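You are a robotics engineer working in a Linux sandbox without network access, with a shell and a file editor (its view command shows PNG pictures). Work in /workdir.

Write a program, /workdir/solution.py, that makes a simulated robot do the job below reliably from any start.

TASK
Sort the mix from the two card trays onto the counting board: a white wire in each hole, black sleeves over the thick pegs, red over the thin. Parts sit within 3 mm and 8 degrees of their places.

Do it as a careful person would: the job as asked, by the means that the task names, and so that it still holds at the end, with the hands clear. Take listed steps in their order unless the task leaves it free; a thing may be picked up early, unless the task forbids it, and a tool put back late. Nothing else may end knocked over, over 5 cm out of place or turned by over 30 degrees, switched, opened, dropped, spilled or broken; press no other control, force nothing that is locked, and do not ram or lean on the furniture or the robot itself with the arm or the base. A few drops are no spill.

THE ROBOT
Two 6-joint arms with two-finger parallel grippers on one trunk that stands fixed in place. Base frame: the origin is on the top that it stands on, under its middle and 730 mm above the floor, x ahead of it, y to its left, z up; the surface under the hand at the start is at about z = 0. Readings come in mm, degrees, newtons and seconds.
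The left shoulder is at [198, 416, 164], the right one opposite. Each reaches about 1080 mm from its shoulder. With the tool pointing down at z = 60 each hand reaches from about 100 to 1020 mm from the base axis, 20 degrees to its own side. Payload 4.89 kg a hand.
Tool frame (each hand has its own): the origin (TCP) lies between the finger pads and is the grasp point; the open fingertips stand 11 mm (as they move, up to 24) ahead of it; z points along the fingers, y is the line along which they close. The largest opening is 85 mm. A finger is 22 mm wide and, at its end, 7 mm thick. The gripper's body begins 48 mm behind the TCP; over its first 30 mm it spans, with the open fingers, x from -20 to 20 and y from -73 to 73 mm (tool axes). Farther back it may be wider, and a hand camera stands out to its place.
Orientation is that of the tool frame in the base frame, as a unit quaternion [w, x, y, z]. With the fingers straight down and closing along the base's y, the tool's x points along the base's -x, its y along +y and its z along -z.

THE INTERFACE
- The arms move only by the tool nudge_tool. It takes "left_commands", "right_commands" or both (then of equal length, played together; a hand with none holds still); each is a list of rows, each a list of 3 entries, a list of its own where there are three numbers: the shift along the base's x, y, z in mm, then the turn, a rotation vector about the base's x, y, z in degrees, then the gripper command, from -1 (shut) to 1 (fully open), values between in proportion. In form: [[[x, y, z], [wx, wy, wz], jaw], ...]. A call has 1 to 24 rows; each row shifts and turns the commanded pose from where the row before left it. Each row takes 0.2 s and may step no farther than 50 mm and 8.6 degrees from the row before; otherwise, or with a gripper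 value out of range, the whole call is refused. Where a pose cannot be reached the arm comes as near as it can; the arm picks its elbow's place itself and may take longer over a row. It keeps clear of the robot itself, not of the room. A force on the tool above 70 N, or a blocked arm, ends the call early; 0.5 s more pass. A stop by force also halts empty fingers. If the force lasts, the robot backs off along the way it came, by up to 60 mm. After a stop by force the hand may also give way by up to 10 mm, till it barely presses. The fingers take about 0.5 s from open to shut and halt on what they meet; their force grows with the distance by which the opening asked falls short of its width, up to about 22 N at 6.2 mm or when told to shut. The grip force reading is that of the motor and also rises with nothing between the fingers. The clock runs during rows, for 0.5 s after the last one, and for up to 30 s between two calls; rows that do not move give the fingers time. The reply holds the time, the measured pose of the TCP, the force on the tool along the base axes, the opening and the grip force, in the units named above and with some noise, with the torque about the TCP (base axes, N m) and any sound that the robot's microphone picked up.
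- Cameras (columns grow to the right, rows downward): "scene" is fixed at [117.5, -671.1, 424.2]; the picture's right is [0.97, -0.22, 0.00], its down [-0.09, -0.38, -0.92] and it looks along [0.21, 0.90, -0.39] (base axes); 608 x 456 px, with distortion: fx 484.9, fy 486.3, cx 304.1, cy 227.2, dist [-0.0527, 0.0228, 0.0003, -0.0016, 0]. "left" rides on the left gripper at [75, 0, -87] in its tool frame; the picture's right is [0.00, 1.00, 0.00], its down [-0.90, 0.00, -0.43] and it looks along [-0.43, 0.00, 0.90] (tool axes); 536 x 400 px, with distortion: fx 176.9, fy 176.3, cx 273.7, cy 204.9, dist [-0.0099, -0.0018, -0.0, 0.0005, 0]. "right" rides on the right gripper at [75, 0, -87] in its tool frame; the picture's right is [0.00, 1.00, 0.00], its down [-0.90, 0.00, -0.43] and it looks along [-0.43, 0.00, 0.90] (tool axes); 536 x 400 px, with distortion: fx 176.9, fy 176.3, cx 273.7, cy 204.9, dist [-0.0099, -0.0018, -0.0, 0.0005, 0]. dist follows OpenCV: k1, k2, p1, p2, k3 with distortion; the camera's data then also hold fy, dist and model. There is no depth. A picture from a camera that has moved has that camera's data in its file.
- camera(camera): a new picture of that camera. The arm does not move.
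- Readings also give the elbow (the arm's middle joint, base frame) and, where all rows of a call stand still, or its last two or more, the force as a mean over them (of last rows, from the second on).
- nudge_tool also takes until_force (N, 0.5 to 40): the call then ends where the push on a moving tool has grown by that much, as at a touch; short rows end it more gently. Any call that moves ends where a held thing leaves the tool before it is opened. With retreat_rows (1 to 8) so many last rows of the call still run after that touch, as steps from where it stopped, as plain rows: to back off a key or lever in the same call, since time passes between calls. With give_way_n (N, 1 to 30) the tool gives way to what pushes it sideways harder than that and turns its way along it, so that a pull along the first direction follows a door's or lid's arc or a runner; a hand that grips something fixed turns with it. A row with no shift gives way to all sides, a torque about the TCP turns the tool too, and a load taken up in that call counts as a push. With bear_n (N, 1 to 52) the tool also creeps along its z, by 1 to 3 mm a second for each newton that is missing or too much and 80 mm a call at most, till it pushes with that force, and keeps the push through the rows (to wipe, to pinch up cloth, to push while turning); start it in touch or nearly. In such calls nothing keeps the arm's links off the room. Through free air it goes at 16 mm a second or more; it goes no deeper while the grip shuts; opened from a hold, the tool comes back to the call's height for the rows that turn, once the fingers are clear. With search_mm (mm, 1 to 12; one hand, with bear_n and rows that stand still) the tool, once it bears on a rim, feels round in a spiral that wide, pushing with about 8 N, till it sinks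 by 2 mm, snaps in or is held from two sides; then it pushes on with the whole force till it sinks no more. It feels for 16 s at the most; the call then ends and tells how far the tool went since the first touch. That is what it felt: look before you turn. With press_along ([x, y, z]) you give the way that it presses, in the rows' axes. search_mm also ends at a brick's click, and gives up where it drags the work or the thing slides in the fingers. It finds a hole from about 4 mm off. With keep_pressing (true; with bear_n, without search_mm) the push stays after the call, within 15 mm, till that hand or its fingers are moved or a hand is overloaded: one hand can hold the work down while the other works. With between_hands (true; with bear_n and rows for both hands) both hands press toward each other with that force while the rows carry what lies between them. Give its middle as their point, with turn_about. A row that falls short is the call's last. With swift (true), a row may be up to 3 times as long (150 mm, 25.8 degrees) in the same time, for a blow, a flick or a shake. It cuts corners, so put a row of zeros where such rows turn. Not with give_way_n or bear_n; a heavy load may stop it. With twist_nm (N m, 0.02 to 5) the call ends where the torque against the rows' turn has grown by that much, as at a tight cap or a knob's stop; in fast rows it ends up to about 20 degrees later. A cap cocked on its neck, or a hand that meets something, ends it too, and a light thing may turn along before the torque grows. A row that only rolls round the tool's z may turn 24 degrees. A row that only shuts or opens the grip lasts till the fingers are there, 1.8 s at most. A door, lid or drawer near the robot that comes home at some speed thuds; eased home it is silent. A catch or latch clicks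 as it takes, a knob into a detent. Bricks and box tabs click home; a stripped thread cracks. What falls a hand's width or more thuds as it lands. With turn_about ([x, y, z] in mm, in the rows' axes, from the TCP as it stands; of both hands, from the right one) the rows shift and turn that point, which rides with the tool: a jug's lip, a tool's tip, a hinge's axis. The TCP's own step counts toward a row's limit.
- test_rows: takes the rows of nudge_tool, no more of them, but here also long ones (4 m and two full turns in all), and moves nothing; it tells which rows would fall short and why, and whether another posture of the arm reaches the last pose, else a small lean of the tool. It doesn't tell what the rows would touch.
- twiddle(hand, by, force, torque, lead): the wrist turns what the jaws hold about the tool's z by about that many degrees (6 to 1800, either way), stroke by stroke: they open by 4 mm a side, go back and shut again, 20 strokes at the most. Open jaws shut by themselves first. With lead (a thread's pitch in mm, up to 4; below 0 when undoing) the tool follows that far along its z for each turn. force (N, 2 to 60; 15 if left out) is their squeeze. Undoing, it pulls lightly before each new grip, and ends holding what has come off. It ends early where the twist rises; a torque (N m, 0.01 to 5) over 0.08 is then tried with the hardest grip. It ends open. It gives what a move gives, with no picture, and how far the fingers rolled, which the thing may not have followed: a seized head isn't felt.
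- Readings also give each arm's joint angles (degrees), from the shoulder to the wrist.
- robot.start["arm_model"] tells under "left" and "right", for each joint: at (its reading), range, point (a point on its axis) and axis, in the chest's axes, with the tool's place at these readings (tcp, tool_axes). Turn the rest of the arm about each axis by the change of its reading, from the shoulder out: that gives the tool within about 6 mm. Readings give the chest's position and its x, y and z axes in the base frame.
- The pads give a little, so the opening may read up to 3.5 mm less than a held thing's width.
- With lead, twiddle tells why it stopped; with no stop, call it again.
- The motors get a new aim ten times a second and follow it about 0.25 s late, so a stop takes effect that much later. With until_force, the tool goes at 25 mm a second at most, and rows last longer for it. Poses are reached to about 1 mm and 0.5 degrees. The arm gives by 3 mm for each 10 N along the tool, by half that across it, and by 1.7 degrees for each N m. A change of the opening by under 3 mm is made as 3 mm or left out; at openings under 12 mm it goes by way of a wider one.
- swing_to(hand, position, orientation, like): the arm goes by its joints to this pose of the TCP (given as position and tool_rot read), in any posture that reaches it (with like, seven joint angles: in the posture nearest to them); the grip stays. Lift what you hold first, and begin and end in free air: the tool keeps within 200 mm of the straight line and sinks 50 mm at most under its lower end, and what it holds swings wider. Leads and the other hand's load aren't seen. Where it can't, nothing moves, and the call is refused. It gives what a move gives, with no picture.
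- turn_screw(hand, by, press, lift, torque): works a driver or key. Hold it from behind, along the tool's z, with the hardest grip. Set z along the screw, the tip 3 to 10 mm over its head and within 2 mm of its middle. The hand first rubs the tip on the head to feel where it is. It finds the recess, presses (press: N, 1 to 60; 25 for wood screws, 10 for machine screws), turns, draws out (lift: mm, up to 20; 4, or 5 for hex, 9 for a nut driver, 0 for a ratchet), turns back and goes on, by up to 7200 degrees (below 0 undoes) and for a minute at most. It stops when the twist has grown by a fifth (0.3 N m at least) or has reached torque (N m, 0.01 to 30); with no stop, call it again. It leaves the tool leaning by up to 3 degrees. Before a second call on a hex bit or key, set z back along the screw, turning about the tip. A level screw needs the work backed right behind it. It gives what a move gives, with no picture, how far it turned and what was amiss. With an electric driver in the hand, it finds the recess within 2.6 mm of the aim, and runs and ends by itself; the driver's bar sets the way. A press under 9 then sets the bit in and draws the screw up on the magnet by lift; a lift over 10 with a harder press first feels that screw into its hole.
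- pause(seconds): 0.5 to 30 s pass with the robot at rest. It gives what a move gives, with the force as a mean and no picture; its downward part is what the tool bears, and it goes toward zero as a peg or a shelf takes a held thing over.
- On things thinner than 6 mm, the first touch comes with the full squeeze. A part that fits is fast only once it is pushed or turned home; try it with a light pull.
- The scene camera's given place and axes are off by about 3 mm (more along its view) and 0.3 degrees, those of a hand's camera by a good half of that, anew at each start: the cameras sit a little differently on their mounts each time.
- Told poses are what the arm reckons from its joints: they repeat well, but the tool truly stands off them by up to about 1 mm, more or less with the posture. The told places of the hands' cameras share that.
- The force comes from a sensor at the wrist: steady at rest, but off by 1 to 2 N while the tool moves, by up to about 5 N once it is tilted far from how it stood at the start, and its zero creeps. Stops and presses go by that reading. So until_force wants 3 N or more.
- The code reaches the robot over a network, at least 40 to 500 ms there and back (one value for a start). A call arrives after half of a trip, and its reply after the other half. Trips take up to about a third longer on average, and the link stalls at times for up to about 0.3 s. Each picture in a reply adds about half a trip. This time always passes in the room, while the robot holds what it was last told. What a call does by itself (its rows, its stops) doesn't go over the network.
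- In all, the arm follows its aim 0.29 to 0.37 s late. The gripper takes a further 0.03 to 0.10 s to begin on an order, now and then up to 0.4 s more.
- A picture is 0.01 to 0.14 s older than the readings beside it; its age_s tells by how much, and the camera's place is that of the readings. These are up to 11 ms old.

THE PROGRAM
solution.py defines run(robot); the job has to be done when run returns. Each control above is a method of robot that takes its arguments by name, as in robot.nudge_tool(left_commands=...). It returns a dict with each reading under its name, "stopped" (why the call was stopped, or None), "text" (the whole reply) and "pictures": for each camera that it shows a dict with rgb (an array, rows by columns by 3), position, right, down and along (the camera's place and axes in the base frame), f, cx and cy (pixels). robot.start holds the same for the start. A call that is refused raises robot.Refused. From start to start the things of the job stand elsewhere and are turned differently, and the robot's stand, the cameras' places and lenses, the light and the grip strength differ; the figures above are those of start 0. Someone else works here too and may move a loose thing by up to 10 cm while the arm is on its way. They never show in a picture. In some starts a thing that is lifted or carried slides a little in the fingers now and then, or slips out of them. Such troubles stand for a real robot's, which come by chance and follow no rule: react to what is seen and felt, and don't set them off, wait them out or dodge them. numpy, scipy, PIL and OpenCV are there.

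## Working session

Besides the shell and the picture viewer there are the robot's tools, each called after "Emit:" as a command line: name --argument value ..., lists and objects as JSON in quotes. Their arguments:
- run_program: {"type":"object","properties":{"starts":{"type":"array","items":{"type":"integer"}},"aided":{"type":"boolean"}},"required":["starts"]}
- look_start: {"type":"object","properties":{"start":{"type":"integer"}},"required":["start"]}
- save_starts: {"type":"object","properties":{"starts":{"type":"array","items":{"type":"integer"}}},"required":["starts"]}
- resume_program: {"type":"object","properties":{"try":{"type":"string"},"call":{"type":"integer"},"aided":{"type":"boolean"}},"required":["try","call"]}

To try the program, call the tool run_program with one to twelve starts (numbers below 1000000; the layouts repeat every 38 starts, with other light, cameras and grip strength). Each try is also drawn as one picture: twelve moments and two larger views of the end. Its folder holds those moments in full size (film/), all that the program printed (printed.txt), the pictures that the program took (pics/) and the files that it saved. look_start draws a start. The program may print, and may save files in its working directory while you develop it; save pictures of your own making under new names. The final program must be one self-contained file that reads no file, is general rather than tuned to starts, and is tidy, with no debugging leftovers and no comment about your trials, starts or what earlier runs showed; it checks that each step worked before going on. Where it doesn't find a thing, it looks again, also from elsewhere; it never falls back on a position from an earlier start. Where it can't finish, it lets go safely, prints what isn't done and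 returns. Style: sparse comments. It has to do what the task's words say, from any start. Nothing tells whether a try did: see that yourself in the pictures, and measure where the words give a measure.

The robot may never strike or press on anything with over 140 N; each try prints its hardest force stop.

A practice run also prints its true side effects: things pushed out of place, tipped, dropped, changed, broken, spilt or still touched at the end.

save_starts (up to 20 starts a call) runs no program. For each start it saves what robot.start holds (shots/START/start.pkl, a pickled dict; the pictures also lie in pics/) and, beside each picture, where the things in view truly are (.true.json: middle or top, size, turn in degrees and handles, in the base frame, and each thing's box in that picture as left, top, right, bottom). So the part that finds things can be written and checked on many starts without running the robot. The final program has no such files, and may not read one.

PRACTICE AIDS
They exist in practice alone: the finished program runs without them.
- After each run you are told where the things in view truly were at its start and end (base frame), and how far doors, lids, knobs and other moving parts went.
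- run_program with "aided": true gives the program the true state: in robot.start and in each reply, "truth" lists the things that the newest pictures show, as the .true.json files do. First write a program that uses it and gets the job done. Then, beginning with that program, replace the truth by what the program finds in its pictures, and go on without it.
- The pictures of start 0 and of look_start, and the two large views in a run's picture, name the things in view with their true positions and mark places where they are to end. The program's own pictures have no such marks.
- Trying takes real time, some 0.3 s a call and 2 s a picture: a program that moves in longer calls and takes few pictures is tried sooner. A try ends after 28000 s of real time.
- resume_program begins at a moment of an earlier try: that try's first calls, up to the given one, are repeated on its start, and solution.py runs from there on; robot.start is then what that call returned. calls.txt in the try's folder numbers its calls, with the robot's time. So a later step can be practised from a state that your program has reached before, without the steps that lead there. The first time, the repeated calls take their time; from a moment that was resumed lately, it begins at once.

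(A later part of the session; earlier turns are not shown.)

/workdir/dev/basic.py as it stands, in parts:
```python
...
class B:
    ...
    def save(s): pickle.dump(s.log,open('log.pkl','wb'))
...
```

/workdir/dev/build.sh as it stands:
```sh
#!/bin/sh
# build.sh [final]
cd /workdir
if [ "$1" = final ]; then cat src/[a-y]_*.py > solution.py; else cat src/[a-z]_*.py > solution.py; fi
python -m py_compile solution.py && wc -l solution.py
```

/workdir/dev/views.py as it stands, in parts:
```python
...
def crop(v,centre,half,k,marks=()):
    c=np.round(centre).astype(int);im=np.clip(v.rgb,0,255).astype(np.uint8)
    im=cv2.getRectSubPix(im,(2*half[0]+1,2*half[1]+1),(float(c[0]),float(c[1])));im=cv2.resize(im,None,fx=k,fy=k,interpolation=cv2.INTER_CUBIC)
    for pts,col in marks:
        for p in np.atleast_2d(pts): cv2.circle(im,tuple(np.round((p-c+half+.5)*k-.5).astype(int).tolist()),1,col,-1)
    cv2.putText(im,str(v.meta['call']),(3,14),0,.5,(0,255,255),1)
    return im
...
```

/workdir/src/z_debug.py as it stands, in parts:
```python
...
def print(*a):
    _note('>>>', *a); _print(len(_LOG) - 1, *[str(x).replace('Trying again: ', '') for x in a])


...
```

View /workdir/dev/l1.png

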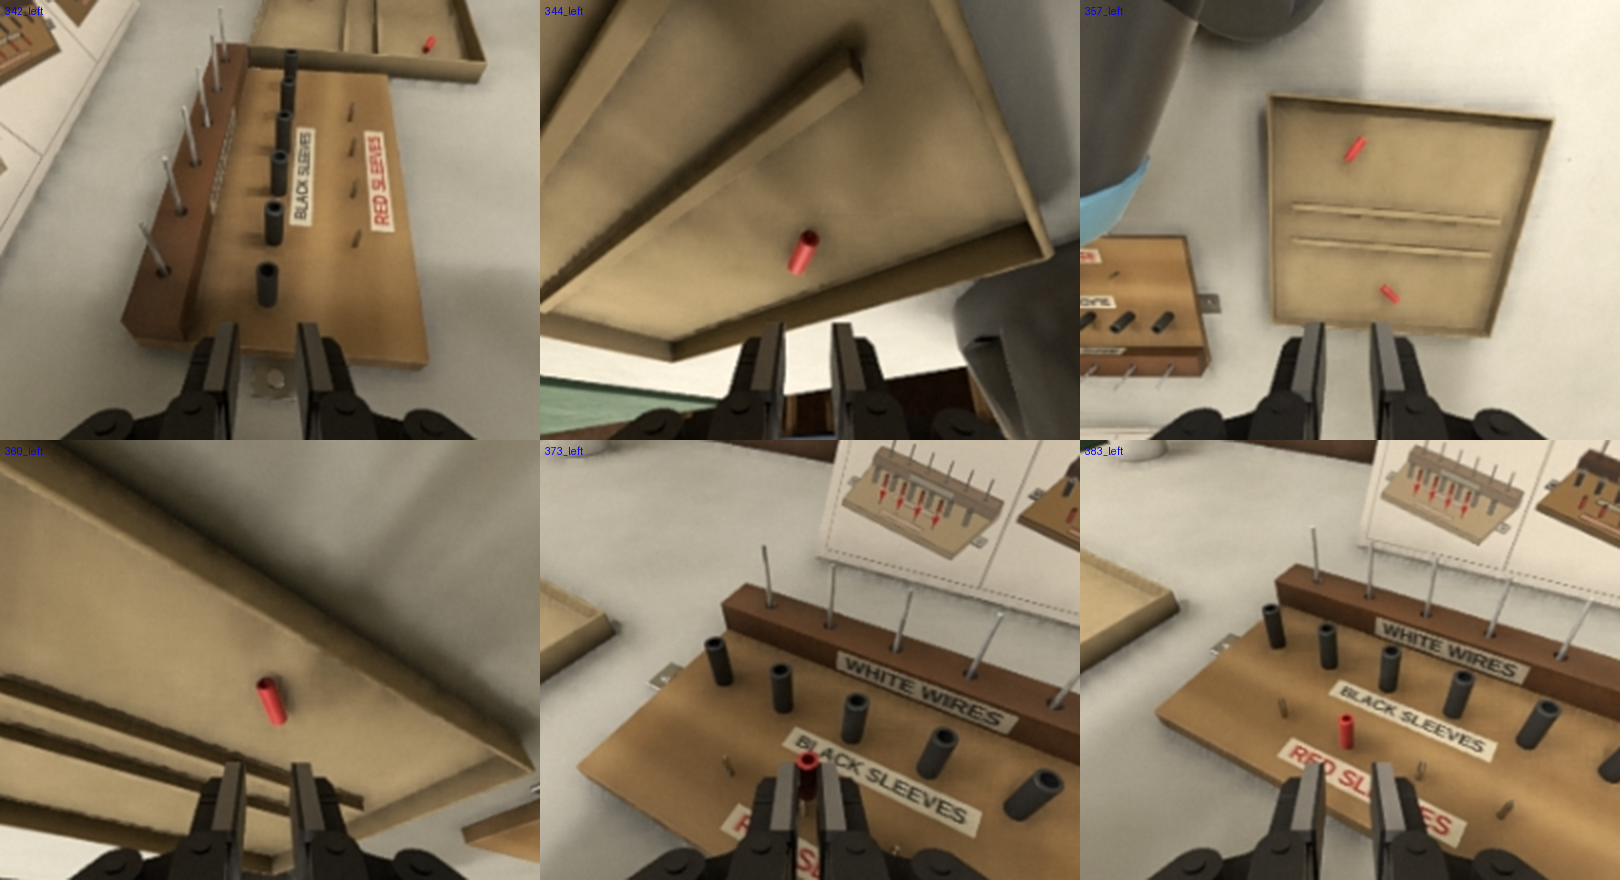

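Emit:
run_program --starts '[45628,45667,45706,45745,45784,45823,45862,45902,45941,45942,45981,46020]'

```text
start 45628: the program ran to its end; ended at 762 s after 384 calls; force stops 0; side effects: none; picture: runs/039_start45628/film.png
truly, at the start (base frame, mm): white wire offcut middle [288.0, 571.0, 13.0], turned -150.0 degrees; black rubber sleeve middle [344.0, 604.0, 10.0], turned -131.0 degrees; red plastic sleeve middle [376.0, 548.0, 8.0], turned -131.0 degrees; white wire offcut middle [316.0, 513.0, 13.0], turned 28.0 degrees; black rubber sleeve middle [407.0, 488.0, 10.0], turned -131.0 degrees; black rubber sleeve middle [243.0, 513.0, 10.0], turned -131.0 degrees; white wire offcut middle [351.0, 457.0, 13.0], turned -151.0 degrees; red plastic sleeve middle [280.0, 444.0, 8.0], turned -131.0 degrees; red plastic sleeve middle [275.0, -40.0, 8.0], turned 10.0 degrees; white wire offcut middle [340.0, -53.0, 13.0], turned 11.0 degrees; black rubber sleeve middle [402.0, -85.0, 10.0], turned 10.0 degrees; black rubber sleeve middle [264.0, -107.0, 10.0], turned 10.0 degrees; white wire offcut middle [332.0, -119.0, 13.0], turned 171.0 degrees; red plastic sleeve middle [392.0, -162.0, 8.0], turned 11.0 degrees; white wire offcut middle [320.0, -180.0, 13.0], turned -7.0 degrees; black rubber sleeve middle [255.0, -174.0, 10.0], turned 10.0 degrees
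truly, at the end (base frame, mm): white wire offcut middle [437.0, 263.0, 43.0], turned -101.0 degrees; black rubber sleeve middle [383.0, 221.0, 29.0], turned 31.0 degrees; red plastic sleeve middle [333.0, 263.0, 26.0], turned -80.0 degrees; white wire offcut middle [437.0, 305.0, 43.0], turned -85.0 degrees; black rubber sleeve middle [383.0, 263.0, 29.0], turned -78.0 degrees; black rubber sleeve middle [383.0, 305.0, 29.0], turned -70.0 degrees; white wire offcut middle [437.0, 221.0, 43.0], turned -107.0 degrees; red plastic sleeve middle [333.0, 221.0, 26.0], turned 39.0 degrees; red plastic sleeve middle [333.0, 179.0, 26.0], turned 93.0 degrees; white wire offcut middle [437.0, 94.0, 43.0], turned 69.0 degrees; black rubber sleeve middle [383.0, 179.0, 29.0], turned 68.0 degrees; black rubber sleeve middle [383.0, 137.0, 29.0], turned 75.0 degrees; white wire offcut middle [436.0, 178.0, 43.0], turned 5.0 degrees; red plastic sleeve middle [333.0, 137.0, 26.0], turned 91.0 degrees; white wire offcut middle [437.0, 137.0, 43.0], turned 77.0 degrees; black rubber sleeve middle [383.0, 95.0, 29.0], turned 8.0 degrees
All parts are in place.

start 45667: the program ran to its end; ended at 827 s after 384 calls; force stops 0; side effects: none; picture: runs/039_start45667/film.png
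truly, at the start (base frame, mm): white wire offcut middle [384.0, 564.0, 13.0], turned -174.0 degrees; black rubber sleeve middle [449.0, 571.0, 10.0], turned -155.0 degrees; red plastic sleeve middle [455.0, 508.0, 8.0], turned -155.0 degrees; white wire offcut middle [386.0, 500.0, 13.0], turned 3.0 degrees; black rubber sleeve middle [458.0, 440.0, 10.0], turned -155.0 degrees; black rubber sleeve middle [319.0, 529.0, 10.0], turned -155.0 degrees; white wire offcut middle [395.0, 435.0, 13.0], turned -175.0 degrees; red plastic sleeve middle [324.0, 452.0, 8.0], turned -155.0 degrees; red plastic sleeve middle [191.0, -77.0, 8.0], turned 38.0 degrees; white wire offcut middle [255.0, -59.0, 13.0], turned 38.0 degrees; black rubber sleeve middle [325.0, -58.0, 10.0], turned 38.0 degrees; black rubber sleeve middle [213.0, -141.0, 10.0], turned 38.0 degrees; white wire offcut middle [279.0, -120.0, 13.0], turned -162.0 degrees; red plastic sleeve middle [351.0, -131.0, 8.0], turned 38.0 degrees; white wire offcut middle [296.0, -180.0, 13.0], turned 21.0 degrees; black rubber sleeve middle [236.0, -205.0, 10.0], turned 38.0 degrees
truly, at the end (base frame, mm): white wire offcut middle [437.0, 263.0, 43.0], turned -95.0 degrees; black rubber sleeve middle [383.0, 263.0, 29.0], turned -89.0 degrees; red plastic sleeve middle [333.0, 263.0, 26.0], turned -99.0 degrees; white wire offcut middle [437.0, 306.0, 43.0], turned -85.0 degrees; black rubber sleeve middle [383.0, 221.0, 29.0], turned 48.0 degrees; black rubber sleeve middle [383.0, 305.0, 29.0], turned -87.0 degrees; white wire offcut middle [437.0, 221.0, 43.0], turned 21.0 degrees; red plastic sleeve middle [333.0, 221.0, 26.0], turned 68.0 degrees; red plastic sleeve middle [333.0, 179.0, 26.0], turned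 74.0 degrees; white wire offcut middle [437.0, 179.0, 43.0], turned 6.0 degrees; black rubber sleeve middle [383.0, 179.0, 29.0], turned 74.0 degrees; black rubber sleeve middle [383.0, 137.0, 29.0], turned 76.0 degrees; white wire offcut middle [437.0, 95.0, 43.0], turned 128.0 degrees; red plastic sleeve middle [333.0, 137.0, 26.0], turned 85.0 degrees; white wire offcut middle [437.0, 137.0, 43.0], turned -2.0 degrees; black rubber sleeve middle [383.0, 95.0, 29.0], turned 72.0 degrees
All parts are in place.

start 45706: the program ran to its end; ended at 809 s after 394 calls; force stops 0; side effects: none; picture: runs/039_start45706/film.png
truly, at the start (base frame, mm): white wire offcut middle [295.0, 614.0, 13.0], turned -149.0 degrees; black rubber sleeve middle [351.0, 648.0, 10.0], turned -130.0 degrees; red plastic sleeve middle [384.0, 593.0, 8.0], turned -130.0 degrees; white wire offcut middle [324.0, 557.0, 13.0], turned 28.0 degrees; black rubber sleeve middle [415.0, 532.0, 10.0], turned -130.0 degrees; black rubber sleeve middle [251.0, 556.0, 10.0], turned -130.0 degrees; white wire offcut middle [359.0, 501.0, 13.0], turned -150.0 degrees; red plastic sleeve middle [288.0, 487.0, 8.0], turned -130.0 degrees; red plastic sleeve middle [312.0, -77.0, 8.0], turned 25.0 degrees; white wire offcut middle [378.0, -74.0, 13.0], turned 26.0 degrees; black rubber sleeve middle [446.0, -88.0, 10.0], turned 25.0 degrees; black rubber sleeve middle [319.0, -145.0, 10.0], turned 25.0 degrees; white wire offcut middle [388.0, -139.0, 13.0], turned -174.0 degrees; red plastic sleeve middle [456.0, -165.0, 8.0], turned 26.0 degrees; white wire offcut middle [392.0, -201.0, 13.0], turned 8.0 degrees; black rubber sleeve middle [328.0, -212.0, 10.0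], turned 25.0 degrees
truly, at the end (base frame, mm): 
All parts are in place.

start 45745: the program ran to its end; ended at 742 s after 387 calls; force stops 0; side effects: none; picture: runs/039_start45745/film.png
truly, at the start (base frame, mm): white wire offcut middle [439.0, 614.0, 13.0], turned -177.0 degrees; black rubber sleeve middle [504.0, 618.0, 10.0], turned -158.0 degrees; red plastic sleeve middle [508.0, 554.0, 8.0], turned -158.0 degrees; white wire offcut middle [438.0, 550.0, 13.0], turned 0.0 degrees; black rubber sleeve middle [507.0, 486.0, 10.0], turned -158.0 degrees; black rubber sleeve middle [373.0, 583.0, 10.0], turned -158.0 degrees; white wire offcut middle [443.0, 485.0, 13.0], turned -178.0 degrees; red plastic sleeve middle [374.0, 505.0, 8.0], turned -158.0 degrees; red plastic sleeve middle [296.0, -32.0, 8.0], turned 24.0 degrees; white wire offcut middle [362.0, -30.0, 13.0], turned 25.0 degrees; black rubber sleeve middle [429.0, -45.0, 10.0], turned 24.0 degrees; black rubber sleeve middle [301.0, -100.0, 10.0], turned 24.0 degrees; white wire offcut middle [370.0, -95.0, 13.0], turned -176.0 degrees; red plastic sleeve middle [438.0, -123.0, 8.0], turned 24.0 degrees; white wire offcut middle [373.0, -157.0, 13.0], turned 7.0 degrees; black rubber sleeve middle [308.0, -167.0, 10.0], turned 24.0 degrees
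truly, at the end (base frame, mm): white wire offcut middle [436.0, 221.0, 43.0], turned 23.0 degrees; black rubber sleeve middle [383.0, 263.0, 29.0], turned -82.0 degrees; red plastic sleeve middle [333.0, 263.0, 26.0], turned -97.0 degrees; white wire offcut middle [437.0, 305.0, 43.0], turned -85.0 degrees; black rubber sleeve middle [383.0, 221.0, 29.0], turned 23.0 degrees; black rubber sleeve middle [383.0, 305.0, 29.0], turned -105.0 degrees; white wire offcut middle [437.0, 263.0, 43.0], turned -95.0 degrees; red plastic sleeve middle [333.0, 221.0, 26.0], turned -93.0 degrees; red plastic sleeve middle [333.0, 179.0, 26.0], turned 82.0 degrees; white wire offcut middle [437.0, 95.0, 43.0], turned 70.0 degrees; black rubber sleeve middle [383.0, 137.0, 29.0], turned 136.0 degrees; black rubber sleeve middle [383.0, 178.0, 29.0], turned 70.0 degrees; white wire offcut middle [437.0, 137.0, 43.0], turned -1.0 degrees; red plastic sleeve middle [333.0, 137.0, 26.0], turned 77.0 degrees; white wire offcut middle [437.0, 179.0, 43.0], turned 105.0 degrees; black rubber sleeve middle [383.0, 95.0, 29.0], turned 76.0 degrees
All parts are in place.

start 45784: the program ran to its end; ended at 835 s after 414 calls; force stops 0; side effects: none; picture: runs/039_start45784/film.png
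truly, at the start (base frame, mm): white wire offcut middle [391.0, 604.0, 13.0], turned 162.0 degrees; black rubber sleeve middle [452.0, 584.0, 10.0], turned -179.0 degrees; red plastic sleeve middle [433.0, 523.0, 8.0], turned -179.0 degrees; white wire offcut middle [366.0, 545.0, 13.0], turned -21.0 degrees; black rubber sleeve middle [408.0, 460.0, 10.0], turned -179.0 degrees; black rubber sleeve middle [317.0, 599.0, 10.0], turned -179.0 degrees; white wire offcut middle [348.0, 482.0, 13.0], turned 161.0 degrees; red plastic sleeve middle [290.0, 525.0, 8.0], turned -179.0 degrees; red plastic sleeve middle [211.0, -13.0, 8.0], turned 7.0 degrees; white wire offcut middle [275.0, -31.0, 13.0], turned 7.0 degrees; black rubber sleeve middle [335.0, -66.0, 10.0], turned 7.0 degrees; black rubber sleeve middle [196.0, -79.0, 10.0], turned 7.0 degrees; white wire offcut middle [263.0, -96.0, 13.0], turned 167.0 degrees; red plastic sleeve middle [319.0, -142.0, 8.0], turned 7.0 degrees; white wire offcut middle [247.0, -156.0, 13.0], turned -11.0 degrees; black rubber sleeve middle [183.0, -146.0, 10.0], turned 7.0 degrees
truly, at the end (base frame, mm): white wire offcut middle [437.0, 305.0, 43.0], turned -85.0 degrees; black rubber sleeve middle [383.0, 305.0, 29.0], turned -109.0 degrees; red plastic sleeve middle [333.0, 263.0, 26.0], turned -91.0 degrees; black rubber sleeve middle [383.0, 221.0, 29.0], turned -42.0 degrees; black rubber sleeve middle [383.0, 263.0, 29.0], turned -75.0 degrees; white wire offcut middle [437.0, 221.0, 43.0], turned 20.0 degrees; red plastic sleeve middle [333.0, 221.0, 26.0], turned 37.0 degrees; red plastic sleeve middle [333.0, 179.0, 26.0], turned 76.0 degrees; white wire offcut middle [437.0, 95.0, 43.0], turned 71.0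 degrees; black rubber sleeve middle [383.0, 179.0, 29.0], turned 74.0 degrees; black rubber sleeve middle [383.0, 137.0, 29.0], turned 81.0 degrees; white wire offcut middle [437.0, 137.0, 43.0], turned -5.0 degrees; red plastic sleeve middle [333.0, 137.0, 26.0], turned 87.0 degrees; white wire offcut middle [437.0, 179.0, 43.0], turned 6.0 degrees; black rubber sleeve middle [383.0, 95.0, 29.0], turned 75.0 degrees; card tray middle [368.0, 543.0, 10.0], turned -110.0 degrees
Trying again: the black sleeve isn't in its place.
All parts are in place.

start 45823: the program ran to its end; ended at 775 s after 409 calls; force stops 0; side effects: none; picture: runs/039_start45823/film.png
truly, at the start (base frame, mm): white wire offcut middle [389.0, 597.0, 13.0], turned -170.0 degrees; black rubber sleeve middle [453.0, 608.0, 10.0], turned -151.0 degrees; red plastic sleeve middle [464.0, 544.0, 8.0], turned -151.0 degrees; white wire offcut middle [395.0, 533.0, 13.0], turned 7.0 degrees; black rubber sleeve middle [471.0, 477.0, 10.0], turned -151.0 degrees; black rubber sleeve middle [326.0, 557.0, 10.0], turned -151.0 degrees; white wire offcut middle [408.0, 468.0, 13.0], turned -171.0 degrees; red plastic sleeve middle [336.0, 480.0, 8.0], turned -151.0 degrees; red plastic sleeve middle [289.0, -34.0, 8.0], turned -1.0 degrees; white wire offcut middle [350.0, -60.0, 13.0], turned 0.0 degrees; black rubber sleeve middle [405.0, -103.0, 10.0], turned -1.0 degrees; black rubber sleeve middle [265.0, -98.0, 10.0], turned -1.0 degrees; white wire offcut middle [330.0, -123.0, 13.0], turned 159.0 degrees; red plastic sleeve middle [380.0, -177.0, 8.0], turned -1.0 degrees; white wire offcut middle [306.0, -180.0, 13.0], turned -18.0 degrees; black rubber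 sleeve middle [243.0, -162.0, 10.0], turned -1.0 degrees
truly, at the end (base frame, mm): 
Trying again: the black sleeve isn't in its place.
All parts are in place.

start 45862: the program ran to its end; ended at 926 s after 388 calls; force stops 0; side effects: none; picture: runs/039_start45862/film.png
truly, at the start (base frame, mm): white wire offcut middle [316.0, 629.0, 13.0], turned 179.0 degrees; black rubber sleeve middle [381.0, 628.0, 10.0], turned -162.0 degrees; red plastic sleeve middle [380.0, 564.0, 8.0], turned -162.0 degrees; white wire offcut middle [310.0, 565.0, 13.0], turned -3.0 degrees; black rubber sleeve middle [375.0, 496.0, 10.0], turned -162.0 degrees; black rubber sleeve middle [248.0, 601.0, 10.0], turned -162.0 degrees; white wire offcut middle [311.0, 499.0, 13.0], turned 179.0 degrees; red plastic sleeve middle [243.0, 523.0, 8.0], turned -162.0 degrees; red plastic sleeve middle [348.0, -75.0, 8.0], turned 27.0 degrees; white wire offcut middle [414.0, -70.0, 13.0], turned 27.0 degrees; black rubber sleeve middle [482.0, -83.0, 10.0], turned 27.0 degrees; black rubber sleeve middle [356.0, -142.0, 10.0], turned 27.0 degrees; white wire offcut middle [425.0, -135.0, 13.0], turned -173.0 degrees; red plastic sleeve middle [494.0, -160.0, 8.0], turned 27.0 degrees; white wire offcut middle [430.0, -197.0, 13.0], turned 9.0 degrees; black rubber sleeve middle [366.0, -210.0, 10.0], turned 27.0 degrees
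truly, at the end (base frame, mm): white wire offcut middle [387.0, 305.0, 43.0], turned -85.0 degrees; black rubber sleeve middle [333.0, 221.0, 29.0], turned 29.0 degrees; red plastic sleeve middle [283.0, 179.0, 26.0], turned 125.0 degrees; white wire offcut middle [387.0, 221.0, 43.0], turned -95.0 degrees; black rubber sleeve middle [333.0, 263.0, 29.0], turned 45.0 degrees; black rubber sleeve middle [333.0, 305.0, 29.0], turned -91.0 degrees; white wire offcut middle [387.0, 263.0, 43.0], turned -90.0 degrees; red plastic sleeve middle [283.0, 220.0, 26.0], turned 71.0 degrees; red plastic sleeve middle [283.0, 263.0, 26.0], turned 98.0 degrees; white wire offcut middle [387.0, 95.0, 43.0], turned 69.0 degrees; black rubber sleeve middle [333.0, 95.0, 29.0], turned 87.0 degrees; black rubber sleeve middle [333.0, 137.0, 29.0], turned 73.0 degrees; white wire offcut middle [387.0, 137.0, 43.0], turned 73.0 degrees; red plastic sleeve middle [283.0, 137.0, 26.0], turned 70.0 degrees; white wire offcut middle [387.0, 179.0, 43.0], turned 107.0 degrees; black rubber sleeve middle [333.0, 178.0, 29.0], turned 86.0 degrees
All parts are in place.

start 45902: the program ran to its end; ended at 877 s after 389 calls; force stops 0; side effects: none; picture: runs/039_start45902/film.png
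truly, at the start (base frame, mm): white wire offcut middle [471.0, 564.0, 13.0], turned 163.0 degrees; black rubber sleeve middle [533.0, 545.0, 10.0], turned -178.0 degrees; red plastic sleeve middle [514.0, 484.0, 8.0], turned -178.0 degrees; white wire offcut middle [448.0, 505.0, 13.0], turned -20.0 degrees; black rubber sleeve middle [490.0, 420.0, 10.0], turned -178.0 degrees; black rubber sleeve middle [398.0, 558.0, 10.0], turned -178.0 degrees; white wire offcut middle [430.0, 441.0, 13.0], turned 162.0 degrees; red plastic sleeve middle [372.0, 484.0, 8.0], turned -178.0 degrees; red plastic sleeve middle [339.0, -80.0, 8.0], turned 18.0 degrees; white wire offcut middle [405.0, -84.0, 13.0], turned 19.0 degrees; black rubber sleeve middle [471.0, -107.0, 10.0], turned 18.0 degrees; black rubber sleeve middle [338.0, -148.0, 10.0], turned 18.0 degrees; white wire offcut middle [407.0, -150.0, 13.0], turned 178.0 degrees; red plastic sleeve middle [471.0, -185.0, 8.0], turned 18.0 degrees; white wire offcut middle [403.0, -212.0, 13.0], turned 1.0 degrees; black rubber sleeve middle [338.0, -216.0, 10.0], turned 18.0 degrees
truly, at the end (base frame, mm): white wire offcut middle [436.0, 305.0, 43.0], turned -82.0 degrees; black rubber sleeve middle [383.0, 221.0, 29.0], turned 13.0 degrees; red plastic sleeve middle [333.0, 263.0, 26.0], turned -96.0 degrees; white wire offcut middle [436.0, 221.0, 43.0], turned 19.0 degrees; black rubber sleeve middle [383.0, 263.0, 29.0], turned -83.0 degrees; black rubber sleeve middle [383.0, 305.0, 29.0], turned -102.0 degrees; red plastic sleeve middle [333.0, 221.0, 26.0], turned 28.0 degrees; red plastic sleeve middle [333.0, 179.0, 26.0], turned 84.0 degrees; white wire offcut middle [437.0, 137.0, 43.0], turned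 0.0 degrees; black rubber sleeve middle [383.0, 179.0, 29.0], turned 58.0 degrees; black rubber sleeve middle [383.0, 137.0, 29.0], turned 67.0 degrees; white wire offcut middle [437.0, 95.0, 43.0], turned 69.0 degrees; red plastic sleeve middle [333.0, 137.0, 26.0], turned 73.0 degrees; white wire offcut middle [436.0, 178.0, 43.0], turned 95.0 degrees; black rubber sleeve middle [383.0, 95.0, 29.0], turned 70.0 degrees; card tray middle [449.0, 502.0, 10.0], turned -109.0 degrees
All parts are in place.

start 45941: the program ran to its end; ended at 798 s after 408 calls; force stops 1, the hardest at 70 N; side effects: none; picture: runs/039_start45941/film.png
truly, at the start (base frame, mm): white wire offcut middle [357.0, 585.0, 13.0], turned 169.0 degrees; black rubber sleeve middle [421.0, 573.0, 10.0], turned -172.0 degrees; red plastic sleeve middle [409.0, 510.0, 8.0], turned -172.0 degrees; white wire offcut middle [340.0, 523.0, 13.0], turned -14.0 degrees; black rubber sleeve middle [392.0, 444.0, 10.0], turned -172.0 degrees; black rubber sleeve middle [285.0, 571.0, 10.0], turned -172.0 degrees; white wire offcut middle [329.0, 458.0, 13.0], turned 168.0 degrees; red plastic sleeve middle [267.0, 495.0, 8.0], turned -172.0 degrees; red plastic sleeve middle [282.0, -94.0, 8.0], turned 23.0 degrees; white wire offcut middle [348.0, -93.0, 13.0], turned 23.0 degrees; black rubber sleeve middle [416.0, -111.0, 10.0], turned 23.0 degrees; black rubber sleeve middle [286.0, -161.0, 10.0], turned 23.0 degrees; white wire offcut middle [355.0, -159.0, 13.0], turned -177.0 degrees; red plastic sleeve middle [422.0, -189.0, 8.0], turned 23.0 degrees; white wire offcut middle [356.0, -221.0, 13.0], turned 5.0 degrees; black rubber sleeve middle [291.0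, -229.0, 10.0], turned 23.0 degrees
truly, at the end (base frame, mm): 
Trying again: left hand stopped in row 1 (left hand): the force on the tool passed its limit at 70 N (the readings are from after the stop); the commanded pose is now the measured one.
All parts are in place.

start 45942: the program ran to its end; ended at 761 s after 376 calls; force stops 0; side effects: none; picture: runs/039_start45942/film.png
truly, at the start (base frame, mm): white wire offcut middle [288.0, 544.0, 13.0], turned -169.0 degrees; black rubber sleeve middle [352.0, 556.0, 10.0], turned -150.0 degrees; red plastic sleeve middle [365.0, 493.0, 8.0], turned -150.0 degrees; white wire offcut middle [296.0, 480.0, 13.0], turned 8.0 degrees; black rubber sleeve middle [374.0, 426.0, 10.0], turned -150.0 degrees; black rubber sleeve middle [227.0, 503.0, 10.0], turned -150.0 degrees; white wire offcut middle [311.0, 416.0, 13.0], turned -170.0 degrees; red plastic sleeve middle [239.0, 426.0, 8.0], turned -150.0 degrees; red plastic sleeve middle [248.0, -78.0, 8.0], turned 7.0 degrees; white wire offcut middle [311.0, -95.0, 13.0], turned 7.0 degrees; black rubber sleeve middle [372.0, -130.0, 10.0], turned 7.0 degrees; black rubber sleeve middle [233.0, -144.0, 10.0], turned 7.0 degrees; white wire offcut middle [300.0, -160.0, 13.0], turned 167.0 degrees; red plastic sleeve middle [356.0, -207.0, 8.0], turned 7.0 degrees; white wire offcut middle [284.0, -220.0, 13.0], turned -10.0 degrees; black rubber sleeve middle [220.0, -211.0, 10.0], turned 7.0 degrees
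truly, at the end (base frame, mm): black rubber sleeve middle [383.0, 221.0, 29.0], turned 24.0 degrees; red plastic sleeve middle [333.0, 263.0, 26.0], turned -78.0 degrees; white wire offcut middle [437.0, 305.0, 43.0], turned -85.0 degrees; black rubber sleeve middle [383.0, 263.0, 29.0], turned -72.0 degrees; black rubber sleeve middle [383.0, 305.0, 29.0], turned -75.0 degrees; white wire offcut middle [436.0, 221.0, 43.0], turned 8.0 degrees; red plastic sleeve middle [333.0, 221.0, 26.0], turned 33.0 degrees; red plastic sleeve middle [333.0, 178.0, 26.0], turned 86.0 degrees; white wire offcut middle [437.0, 180.0, 43.0], turned 6.0 degrees; black rubber sleeve middle [383.0, 178.0, 29.0], turned 80.0 degrees; black rubber sleeve middle [383.0, 137.0, 29.0], turned 73.0 degrees; white wire offcut middle [438.0, 95.0, 43.0], turned 69.0 degrees; red plastic sleeve middle [333.0, 137.0, 26.0], turned 77.0 degrees; white wire offcut middle [437.0, 137.0, 43.0], turned 123.0 degrees; black rubber sleeve middle [383.0, 95.0, 29.0], turned 68.0 degrees; card tray middle [297.0, 479.0, 10.0], turned -81.0 degrees
All parts are in place.

start 45981: the program ran to its end; ended at 883 s after 392 calls; force stops 0; side effects: none; picture: runs/039_start45981/film.png
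truly, at the start (base frame, mm): white wire offcut middle [309.0, 564.0, 13.0], turned -178.0 degrees; black rubber sleeve middle [374.0, 567.0, 10.0], turned -159.0 degrees; red plastic sleeve middle [377.0, 503.0, 8.0], turned -159.0 degrees; white wire offcut middle [307.0, 500.0, 13.0], turned 0.0 degrees; black rubber sleeve middle [376.0, 435.0, 10.0], turned -159.0 degrees; black rubber sleeve middle [242.0, 533.0, 10.0], turned -159.0 degrees; white wire offcut middle [312.0, 434.0, 13.0], turned -178.0 degrees; red plastic sleeve middle [242.0, 455.0, 8.0], turned -159.0 degrees; red plastic sleeve middle [263.0, -56.0, 8.0], turned -5.0 degrees; white wire offcut middle [322.0, -86.0, 13.0], turned -4.0 degrees; black rubber sleeve middle [373.0, -133.0, 10.0], turned -4.0 degrees; black rubber sleeve middle [235.0, -118.0, 10.0], turned -4.0 degrees; white wire offcut middle [297.0, -148.0, 13.0], turned 156.0 degrees; red plastic sleeve middle [343.0, -205.0, 8.0], turned -4.0 degrees; white wire offcut middle [270.0, -203.0, 13.0], turned -22.0 degrees; black rubber sleeve middle [209.0, -181.0, 10.0], turned -5.0 degrees
truly, at the end (base frame, mm): white wire offcut middle [437.0, 305.0, 43.0], turned -83.0 degrees; black rubber sleeve middle [383.0, 263.0, 29.0], turned -75.0 degrees; red plastic sleeve middle [333.0, 263.0, 26.0], turned -39.0 degrees; white wire offcut middle [437.0, 221.0, 43.0], turned 21.0 degrees; black rubber sleeve middle [383.0, 221.0, 29.0], turned 40.0 degrees; black rubber sleeve middle [383.0, 305.0, 29.0], turned -67.0 degrees; red plastic sleeve middle [333.0, 221.0, 26.0], turned -110.0 degrees; red plastic sleeve middle [333.0, 179.0, 26.0], turned 57.0 degrees; white wire offcut middle [437.0, 179.0, 43.0], turned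 5.0 degrees; black rubber sleeve middle [383.0, 95.0, 29.0], turned 71.0 degrees; black rubber sleeve middle [383.0, 137.0, 29.0], turned 85.0 degrees; white wire offcut middle [438.0, 95.0, 43.0], turned 68.0 degrees; red plastic sleeve middle [333.0, 137.0, 26.0], turned 95.0 degrees; white wire offcut middle [437.0, 137.0, 43.0], turned 0.0 degrees; black rubber sleeve middle [383.0, 179.0, 29.0], turned 77.0 degrees; card tray middle [310.0, 498.0, 10.0], turned -89.0 degrees
All parts are in place.

start 46020: the program ran to its end; ended at 800 s after 395 calls; force stops 0; side effects: none; picture: runs/039_start46020/film.png
truly, at the start (base frame, mm): white wire offcut middle [477.0, 596.0, 13.0], turned 160.0 degrees; black rubber sleeve middle [538.0, 573.0, 10.0], turned 179.0 degrees; red plastic sleeve middle [516.0, 513.0, 8.0], turned 179.0 degrees; white wire offcut middle [450.0, 537.0, 13.0], turned -23.0 degrees; black rubber sleeve middle [489.0, 451.0, 10.0], turned 179.0 degrees; black rubber sleeve middle [404.0, 593.0, 10.0], turned 179.0 degrees; white wire offcut middle [430.0, 475.0, 13.0], turned 159.0 degrees; red plastic sleeve middle [374.0, 521.0, 8.0], turned 179.0 degrees; red plastic sleeve middle [153.0, -82.0, 8.0], turned 52.0 degrees; white wire offcut middle [210.0, -49.0, 13.0], turned 52.0 degrees; black rubber sleeve middle [278.0, -32.0, 10.0], turned 52.0 degrees; black rubber sleeve middle [189.0, -140.0, 10.0], turned 52.0 degrees; white wire offcut middle [248.0, -104.0, 13.0], turned -148.0 degrees; red plastic sleeve middle [321.0, -97.0, 8.0], turned 52.0 degrees; white wire offcut middle [279.0, -158.0, 13.0], turned 34.0 degrees; black rubber sleeve middle [226.0, -196.0, 10.0], turned 52.0 degrees
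truly, at the end (base frame, mm): white wire offcut middle [437.0, 305.0, 43.0], turned -85.0 degrees; black rubber sleeve middle [383.0, 221.0, 29.0], turned 41.0 degrees; red plastic sleeve middle [333.0, 263.0, 26.0], turned -92.0 degrees; black rubber sleeve middle [383.0, 263.0, 29.0], turned -72.0 degrees; black rubber sleeve middle [383.0, 305.0, 29.0], turned -70.0 degrees; white wire offcut middle [437.0, 221.0, 43.0], turned 20.0 degrees; red plastic sleeve middle [333.0, 221.0, 26.0], turned -86.0 degrees; red plastic sleeve middle [333.0, 137.0, 26.0], turned 39.0 degrees; white wire offcut middle [437.0, 94.0, 43.0], turned 70.0 degrees; black rubber sleeve middle [383.0, 179.0, 29.0], turned 75.0 degrees; black rubber sleeve middle [383.0, 95.0, 29.0], turned 73.0 degrees; white wire offcut middle [437.0, 137.0, 43.0], turned 73.0 degrees; red plastic sleeve middle [333.0, 179.0, 26.0], turned 94.0 degrees; white wire offcut middle [438.0, 178.0, 43.0], turned 6.0 degrees; black rubber sleeve middle [383.0, 137.0, 29.0], turned 73.0 degrees; card tray middle [452.0, 535.0, 10.0], turned -112.0 degrees
All parts are in place.
```

```bash
cd /workdir; d=runs/039_start45941; ls $d/pics | grep png | tr '\n' ' '; echo; grep -n camera $d/calls.txt | cut -d: -f2 | awk '{printf "%s(%s) ", $1,$2}'; echo; ls dev; cat src/z_debug.py | sed -n 1,62p
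```

```text
000_left.png 000_right.png 000_scene.png 004_left.png 007_left.png 009_left.png 011_right.png 014_right.png 016_right.png 018_right.png 021_right.png 028_right.png 032_left.png 036_left.png 049_left.png 058_left.png 064_left.png 075_left.png 086_left.png 089_left.png 099_left.png 119_left.png 123_left.png 127_right.png 138_right.png 148_right.png 151_right.png 163_right.png 172_right.png 174_right.png 184_right.png 192_right.png 195_right.png 206_right.png 213_right.png 216_right.png 220_right.png 234_right.png 239_right.png 242_right.png 245_right.png 255_right.png 262_right.png 265_right.png 268_left.png 280_left.png 286_left.png 289_left.png 292_left.png 306_left.png 315_left.png 318_left.png 320_left.png 332_left.png 339_left.png 342_left.png 345_left.png 357_left.png 368_left.png 370_left.png 380_left.png 384_right.png 394_right.png 404_right.png 407_right.png 418_right.png 428_right.png 432_left.png 443_left.png 452_left.png 454_left.png 456_left.png 
4(4.5) 6(6.4) 8(8.3) 10(11.2) 12(13.2) 14(15.1) 16(17.0) 18(18.9) 23(31.5) 26(38.1) 29(49.8) 39(72.5) 46(85.5) 50(102.8) 59(118.5) 68(133.7) 70(140.3) 79(155.2) 96(182.0) 99(185.9) 102(197.3) 112(220.1) 121(234.9) 123(242.4) 134(266.3) 142(280.4) 144(288.5) 153(304.0) 160(316.8) 162(324.1) 172(342.3) 179(353.2) 182(357.1) 185(366.4) 198(390.4) 203(399.1) 206(403.0) 208(409.3) 218(427.1) 224(436.8) 227(440.7) 230(453.6) 241(477.2) 246(485.7) 249(489.6) 252(498.0) 265(524.4) 273(536.7) 276(540.6) 278(547.4) 289(567.7) 296(578.4) 299(582.3) 302(593.3) 313(614.9) 323(630.8) 325(637.2) 335(653.3) 338(662.4) 348(680.0) 358(695.9) 360(702.6) 371(722.6) 381(738.1) 384(750.0) 395(770.6) 403(784.2) 405(788.9) 407(792.8) 
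_all.py
basic.py
build.sh
bundle.py
cal0.pkl
calls.py
cards.pkl
drops.py
e1.py
ed.py
ext.py
flip.py
good_final_a.py
insp.pkl
kin0.py
l1.png
l2.png
l3.png
l4.png
last.py
lib.py
m.py
m1.py
m2.py
m3.py
m4.py
mkprobe.py
poses.pkl
quant.py
selfc.py
show.py
solution_debug_017.py
src_017
src_029
src_037
t1.py
t10.py
t11.py
t12.py
t13.py
t14.py
t15.py
t16.py
t17.py
t18.py
t19.py
t2.py
t20.py
t21.py
t22.py
t23.py
t24.py
t25.py
t26.py
t27.py
t28.py
t29.py
t3.py
t30.py
t31.py
t32.py
t33.py
t34.py
t35.py
t36.py
t37.py
t38.py
t39.py
t4.py
t40.py
t5.py
t6.py
t7.py
t8.py
t9.py
track.py
util.py
views.py
ws.pkl


# ======== debug hooks (not in the final program)
import pickle as _pk, sys as _sys, time as _time, traceback as _tb
np.set_printoptions(precision=2, suppress=True, linewidth=220)
_LOG = []
_run = run


class _Spy:
    def __init__(s, robot):
        s.r = robot; s.start = robot.start; s.Refused = robot.Refused; s.truth = None
        s.drops = dict(w=0, b=0, r=0); s.rng = np.random.default_rng(int(robot.start['pictures']['scene']['rgb'].sum()))
        _LOG.append(('start', None, robot.start, None))

    def __getattr__(s, name):
        def call(**kw):
            f = _sys._getframe(1); st = []
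            while f is not None:
                if isinstance(f.f_locals.get('self'), (Job, Lookout, Planner)): st.append((f.f_code.co_name, f.f_lineno))
                f = f.f_back
            if GREMLIN and name == 'nudge_tool' and st and st[0][0] == 'approach':
                (key, rows), = [(k, v) for k, v in kw.items() if k.endswith('commands')]
                h = _JOB[0].hands[key[0] == 'r']
                if h.load and len(rows) > 8 and s.drops[h.load.kind.name[0]] < GREMLIN[h.load.kind.name[0]] and s.rng.random() < 0.6:
                    s.drops[h.load.kind.name[0]] += 1
                    k = s.rng.integers(1, len(rows) + 1); jaw = rows[0][2]; O = [0, 0, 0]
                    s.r.nudge_tool(**{key: rows[:k]})
                    out = dict(s.r.nudge_tool(**{key: [[O, O, -0.5]] * 3 + [[O, O, jaw]] * 2}))
                    out['stopped'] = 'the held thing left the tool' if s.rng.random() < 0.8 else None
                    if out['stopped'] is None and rows[k:]: out = s.r.nudge_tool(**{key: rows[k:]})
                    _LOG.append((name, kw, out, st)); _note('GREMLIN', h.load.kind.name, out[key[:-8] + 'position'], out['stopped'])
                    return out
            out = getattr(s.r, name)(**kw)
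            _LOG.append((name, kw, out, st))
            if out.get('truth') is not None: s.truth = out['truth']
            return out
        return call


def _note(*a):
    with open('notes.txt', 'a') as f: _print(f'[{len(_LOG) - 1} {_JOB[0].hands[0].reading["t"]:.0f}s]', *a, file=f)


import builtins as _b
_print = _b.print
def print(*a):
    _note('>>>', *a); _print(len(_LOG) - 1, *[str(x).replace('Trying again: ', '') for x in a])


_JOB = []
_VIEWS = []
_init = Job.__init__
def _init2(self, robot):
    _init(self, robot); _JOB[:] = [self]
Job.__init__ = _init2
_look = Hand.look
def _look2(self):
    v = _look(self); f = _sys._getframe(1)
    keep = {k: x for k, x in f.f_locals.items() if k in ('azimuth', 'lean')}
    if self.load: keep['load'] = (self.load.kind.name, self.load.centre.copy(), self.load.axis.copy())
    for k in ('slot', 'part'):
```

```bash
cd /workdir; cp solution.py dev/final_039.py; cp -r src dev/src_039; sed -n 76,100p runs/039_start45941/calls.txt | tr '\n' ';'; sed -n 150,185p src/z_debug.py; cat dev/calls.py; python3 - <<'EOF'
from PIL import Image, ImageDraw
import numpy as np
d='runs/039_start45941/pics/'
t=[]
for n in ['075_left','086_left','089_left','099_left','119_left','123_left']:
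    im=Image.open(d+n+'.png').convert('RGB').crop((140,60,410,280)).resize((540,440),Image.LANCZOS)
    ImageDraw.Draw(im).text((5,5),n,fill=(0,0,255)); t.append(np.array(im))
Image.fromarray(np.vstack([np.hstack(t[:3]),np.hstack(t[3:])])).save('dev/l1.png')
EOF
```

```text
76 148.2 s nudge_tool;77 153.4 s nudge_tool;78 155.2 s nudge_tool;79 155.2 s camera;80 157.0 s nudge_tool;81 158.2 s nudge_tool;82 159.5 s nudge_tool;83 162.9 s nudge_tool;84 164.5 s nudge_tool;85 166.1 s nudge_tool;86 167.7 s nudge_tool;87 169.2 s nudge_tool;88 170.8 s nudge_tool;89 172.4 s nudge_tool;90 174.0 s nudge_tool;91 175.6 s nudge_tool;92 177.2 s nudge_tool;93 178.7 s nudge_tool;94 180.3 s nudge_tool;95 181.9 s nudge_tool;96 182.0 s camera;97 183.8 s nudge_tool;98 185.8 s nudge_tool;99 185.9 s camera;100 189.9 s nudge_tool;def _choose2(self, kind):
    rng = self.hands[0].robot.rng; room = self.room
    plan = _choose(self, kind)
    if STALE and plan and rng.random() < STALE and _JOB[0].moves < 30:
        part = plan[0].part; way = rng.uniform(15, 100) * heading(rng.uniform(0, 360)); yaw = rng.uniform(-20, 20)
        i = min(range(2), key=lambda i: np.linalg.norm(room.trays[i].p - part.centre))
        if rng.random() < 0.6:
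            old = room.trays[i]; new = old.nudged(np.r_[way, yaw * Z]); M = new @ old.inverse()
            if np.linalg.norm(new.p - room.board.p) < 250: return plan
            for p in room.loose:
                if np.all(abs(old.local(p.centre)[:2]) < TRAY_HALF): p.centre, p.axis = M(p.centre), M.R @ p.axis
            room.trays[i] = new; _note('STALE tray', way.round(), round(yaw))
        else:
            q = room.settle(kind, part.centre + way, turn(yaw * Z) @ part.axis); part.centre, part.axis = q.centre, q.axis; _note('STALE part', way.round())
        plan = _choose(self, kind)
    return plan
Planner.choose = _choose2
STALE = 0
MOST_MOVES = 50
GREMLIN = None


def run(robot):
    t0 = _time.time()
    try: _run(_Spy(robot))
    except Exception: print(_tb.format_exc())
    finally:
        print('real', round(_time.time() - t0), 'cpu', round(_time.process_time()))
        _pk.dump([(m, _LOG[m['call']][2]['pictures'][m['side']], _LOG[m['call']][2].get('truth')) for m in _VIEWS], open('views.pkl', 'wb'))
        _pk.dump(([(n, kw, {k: x for k, x in o.items() if k != 'pictures'}, st) for n, kw, o, st in _LOG], _VIEWS), open('log.pkl', 'wb'))
from lib import *
L,V=pickle.load(open(sys.argv[1]+'/log.pkl','rb'))
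prev={}
for i,(n,kw,o,st) in enumerate(L):
    if n in('nudge_tool','start','pause'):
        if kw and n=='nudge_tool' and int(sys.argv[2])<=i<=int(sys.argv[3]):
            h='left' if 'left_commands' in kw else 'right';r=kw[h+'_commands'];a,b=tool(prev,h),tool(o,h)
            print(i,st[0][0][:5],st[0][1],h[0],len(r),'cmd',np.sum([x[0] for x in r],0),'moved',b.p-a.p,'rot',np.sum([x[1] for x in r],0),turn_between(a.R,b.R),'p',b.p,'F',o[h+'_force'],'w',o[h+'_gripper_width'],f"{o['t']-prev['t']:.1f}s",(o['stopped'] or '')[:60])
        prev=o
```

View /workdir/dev/l1.png

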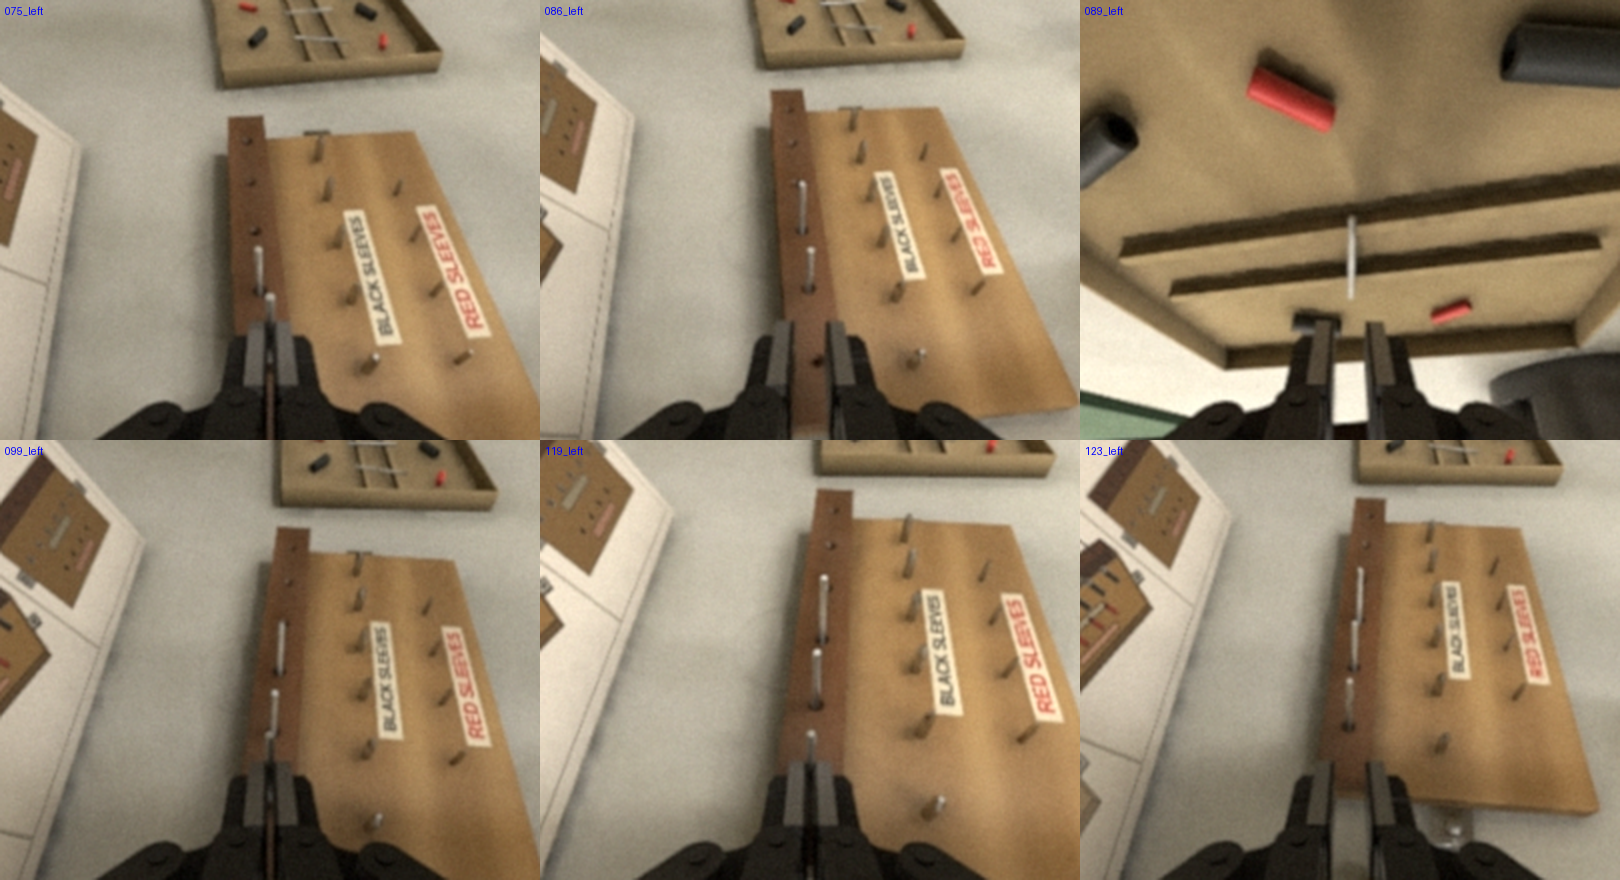

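```bash
cd /workdir; sed -n 322,340p runs/039_start45941/calls.txt | tr '\n' ';'; python3 - <<'EOF'
from PIL import Image, ImageDraw
import numpy as np
d='runs/039_start45941/pics/'
t=[]
for n in ['370_left','380_left','432_left']:
    im=Image.open(d+n+'.png').convert('RGB').crop((140,60,410,280)).resize((540,440),Image.LANCZOS)
    ImageDraw.Draw(im).text((5,5),n,fill=(0,0,255)); t.append(np.array(im))
Image.fromarray(np.hstack(t[:3])).save('dev/l1.png')
EOF
dev/build.sh
```

```text
322 630.7 s nudge_tool;323 630.8 s camera;324 637.1 s nudge_tool;325 637.2 s camera;326 637.3 s test_rows;327 638.3 s nudge_tool;328 640.3 s nudge_tool;329 643.1 s nudge_tool;330 644.1 s nudge_tool;331 645.8 s nudge_tool;332 646.7 s nudge_tool;333 648.5 s nudge_tool;334 653.2 s nudge_tool;335 653.3 s camera;336 657.0 s nudge_tool;337 662.3 s nudge_tool;338 662.4 s camera;339 662.5 s test_rows;340 663.5 s nudge_tool;1821 solution.py
```

View /workdir/dev/l1.png

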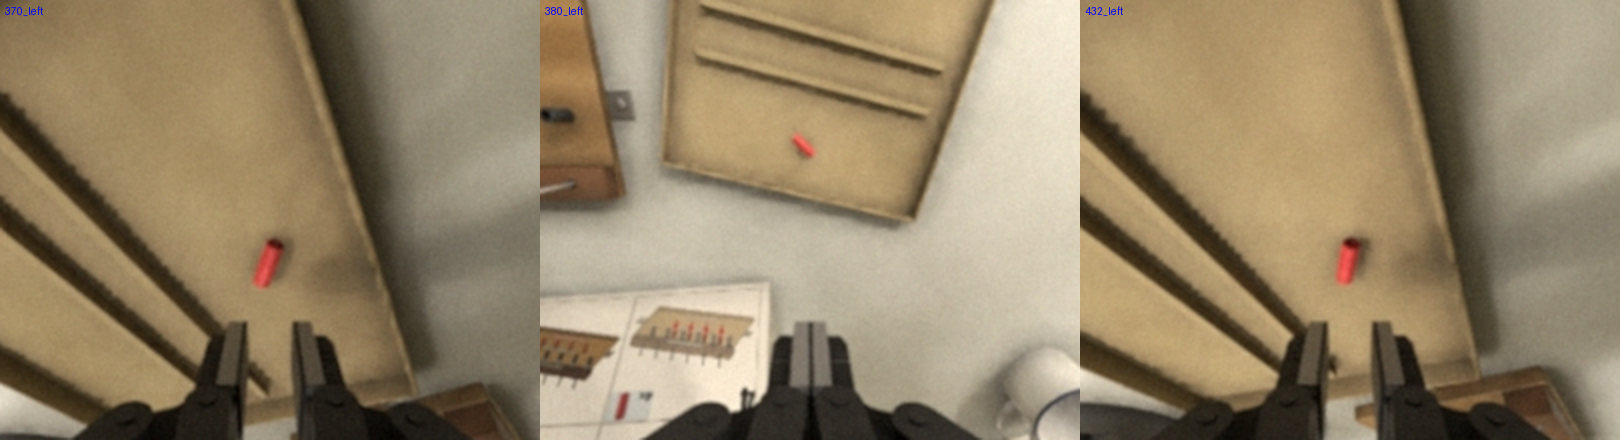

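```bash
cd /workdir; cat > solution.py <<'EOF'
def run(robot):
    s = robot.start
    print({k: v for k, v in s.items() if k.startswith('left') or k in ('t', 'stopped')})
    print(s['text'][:400])
    for _ in range(3):
        r = robot.pause(seconds=0.5)
        print({k: r[k] for k in ('left_position', 'left_force', 'left_torque', 'left_gripper_width', 'left_grip_force')})
    robot.camera(camera='left')
EOF
```

```text
(no output)
```

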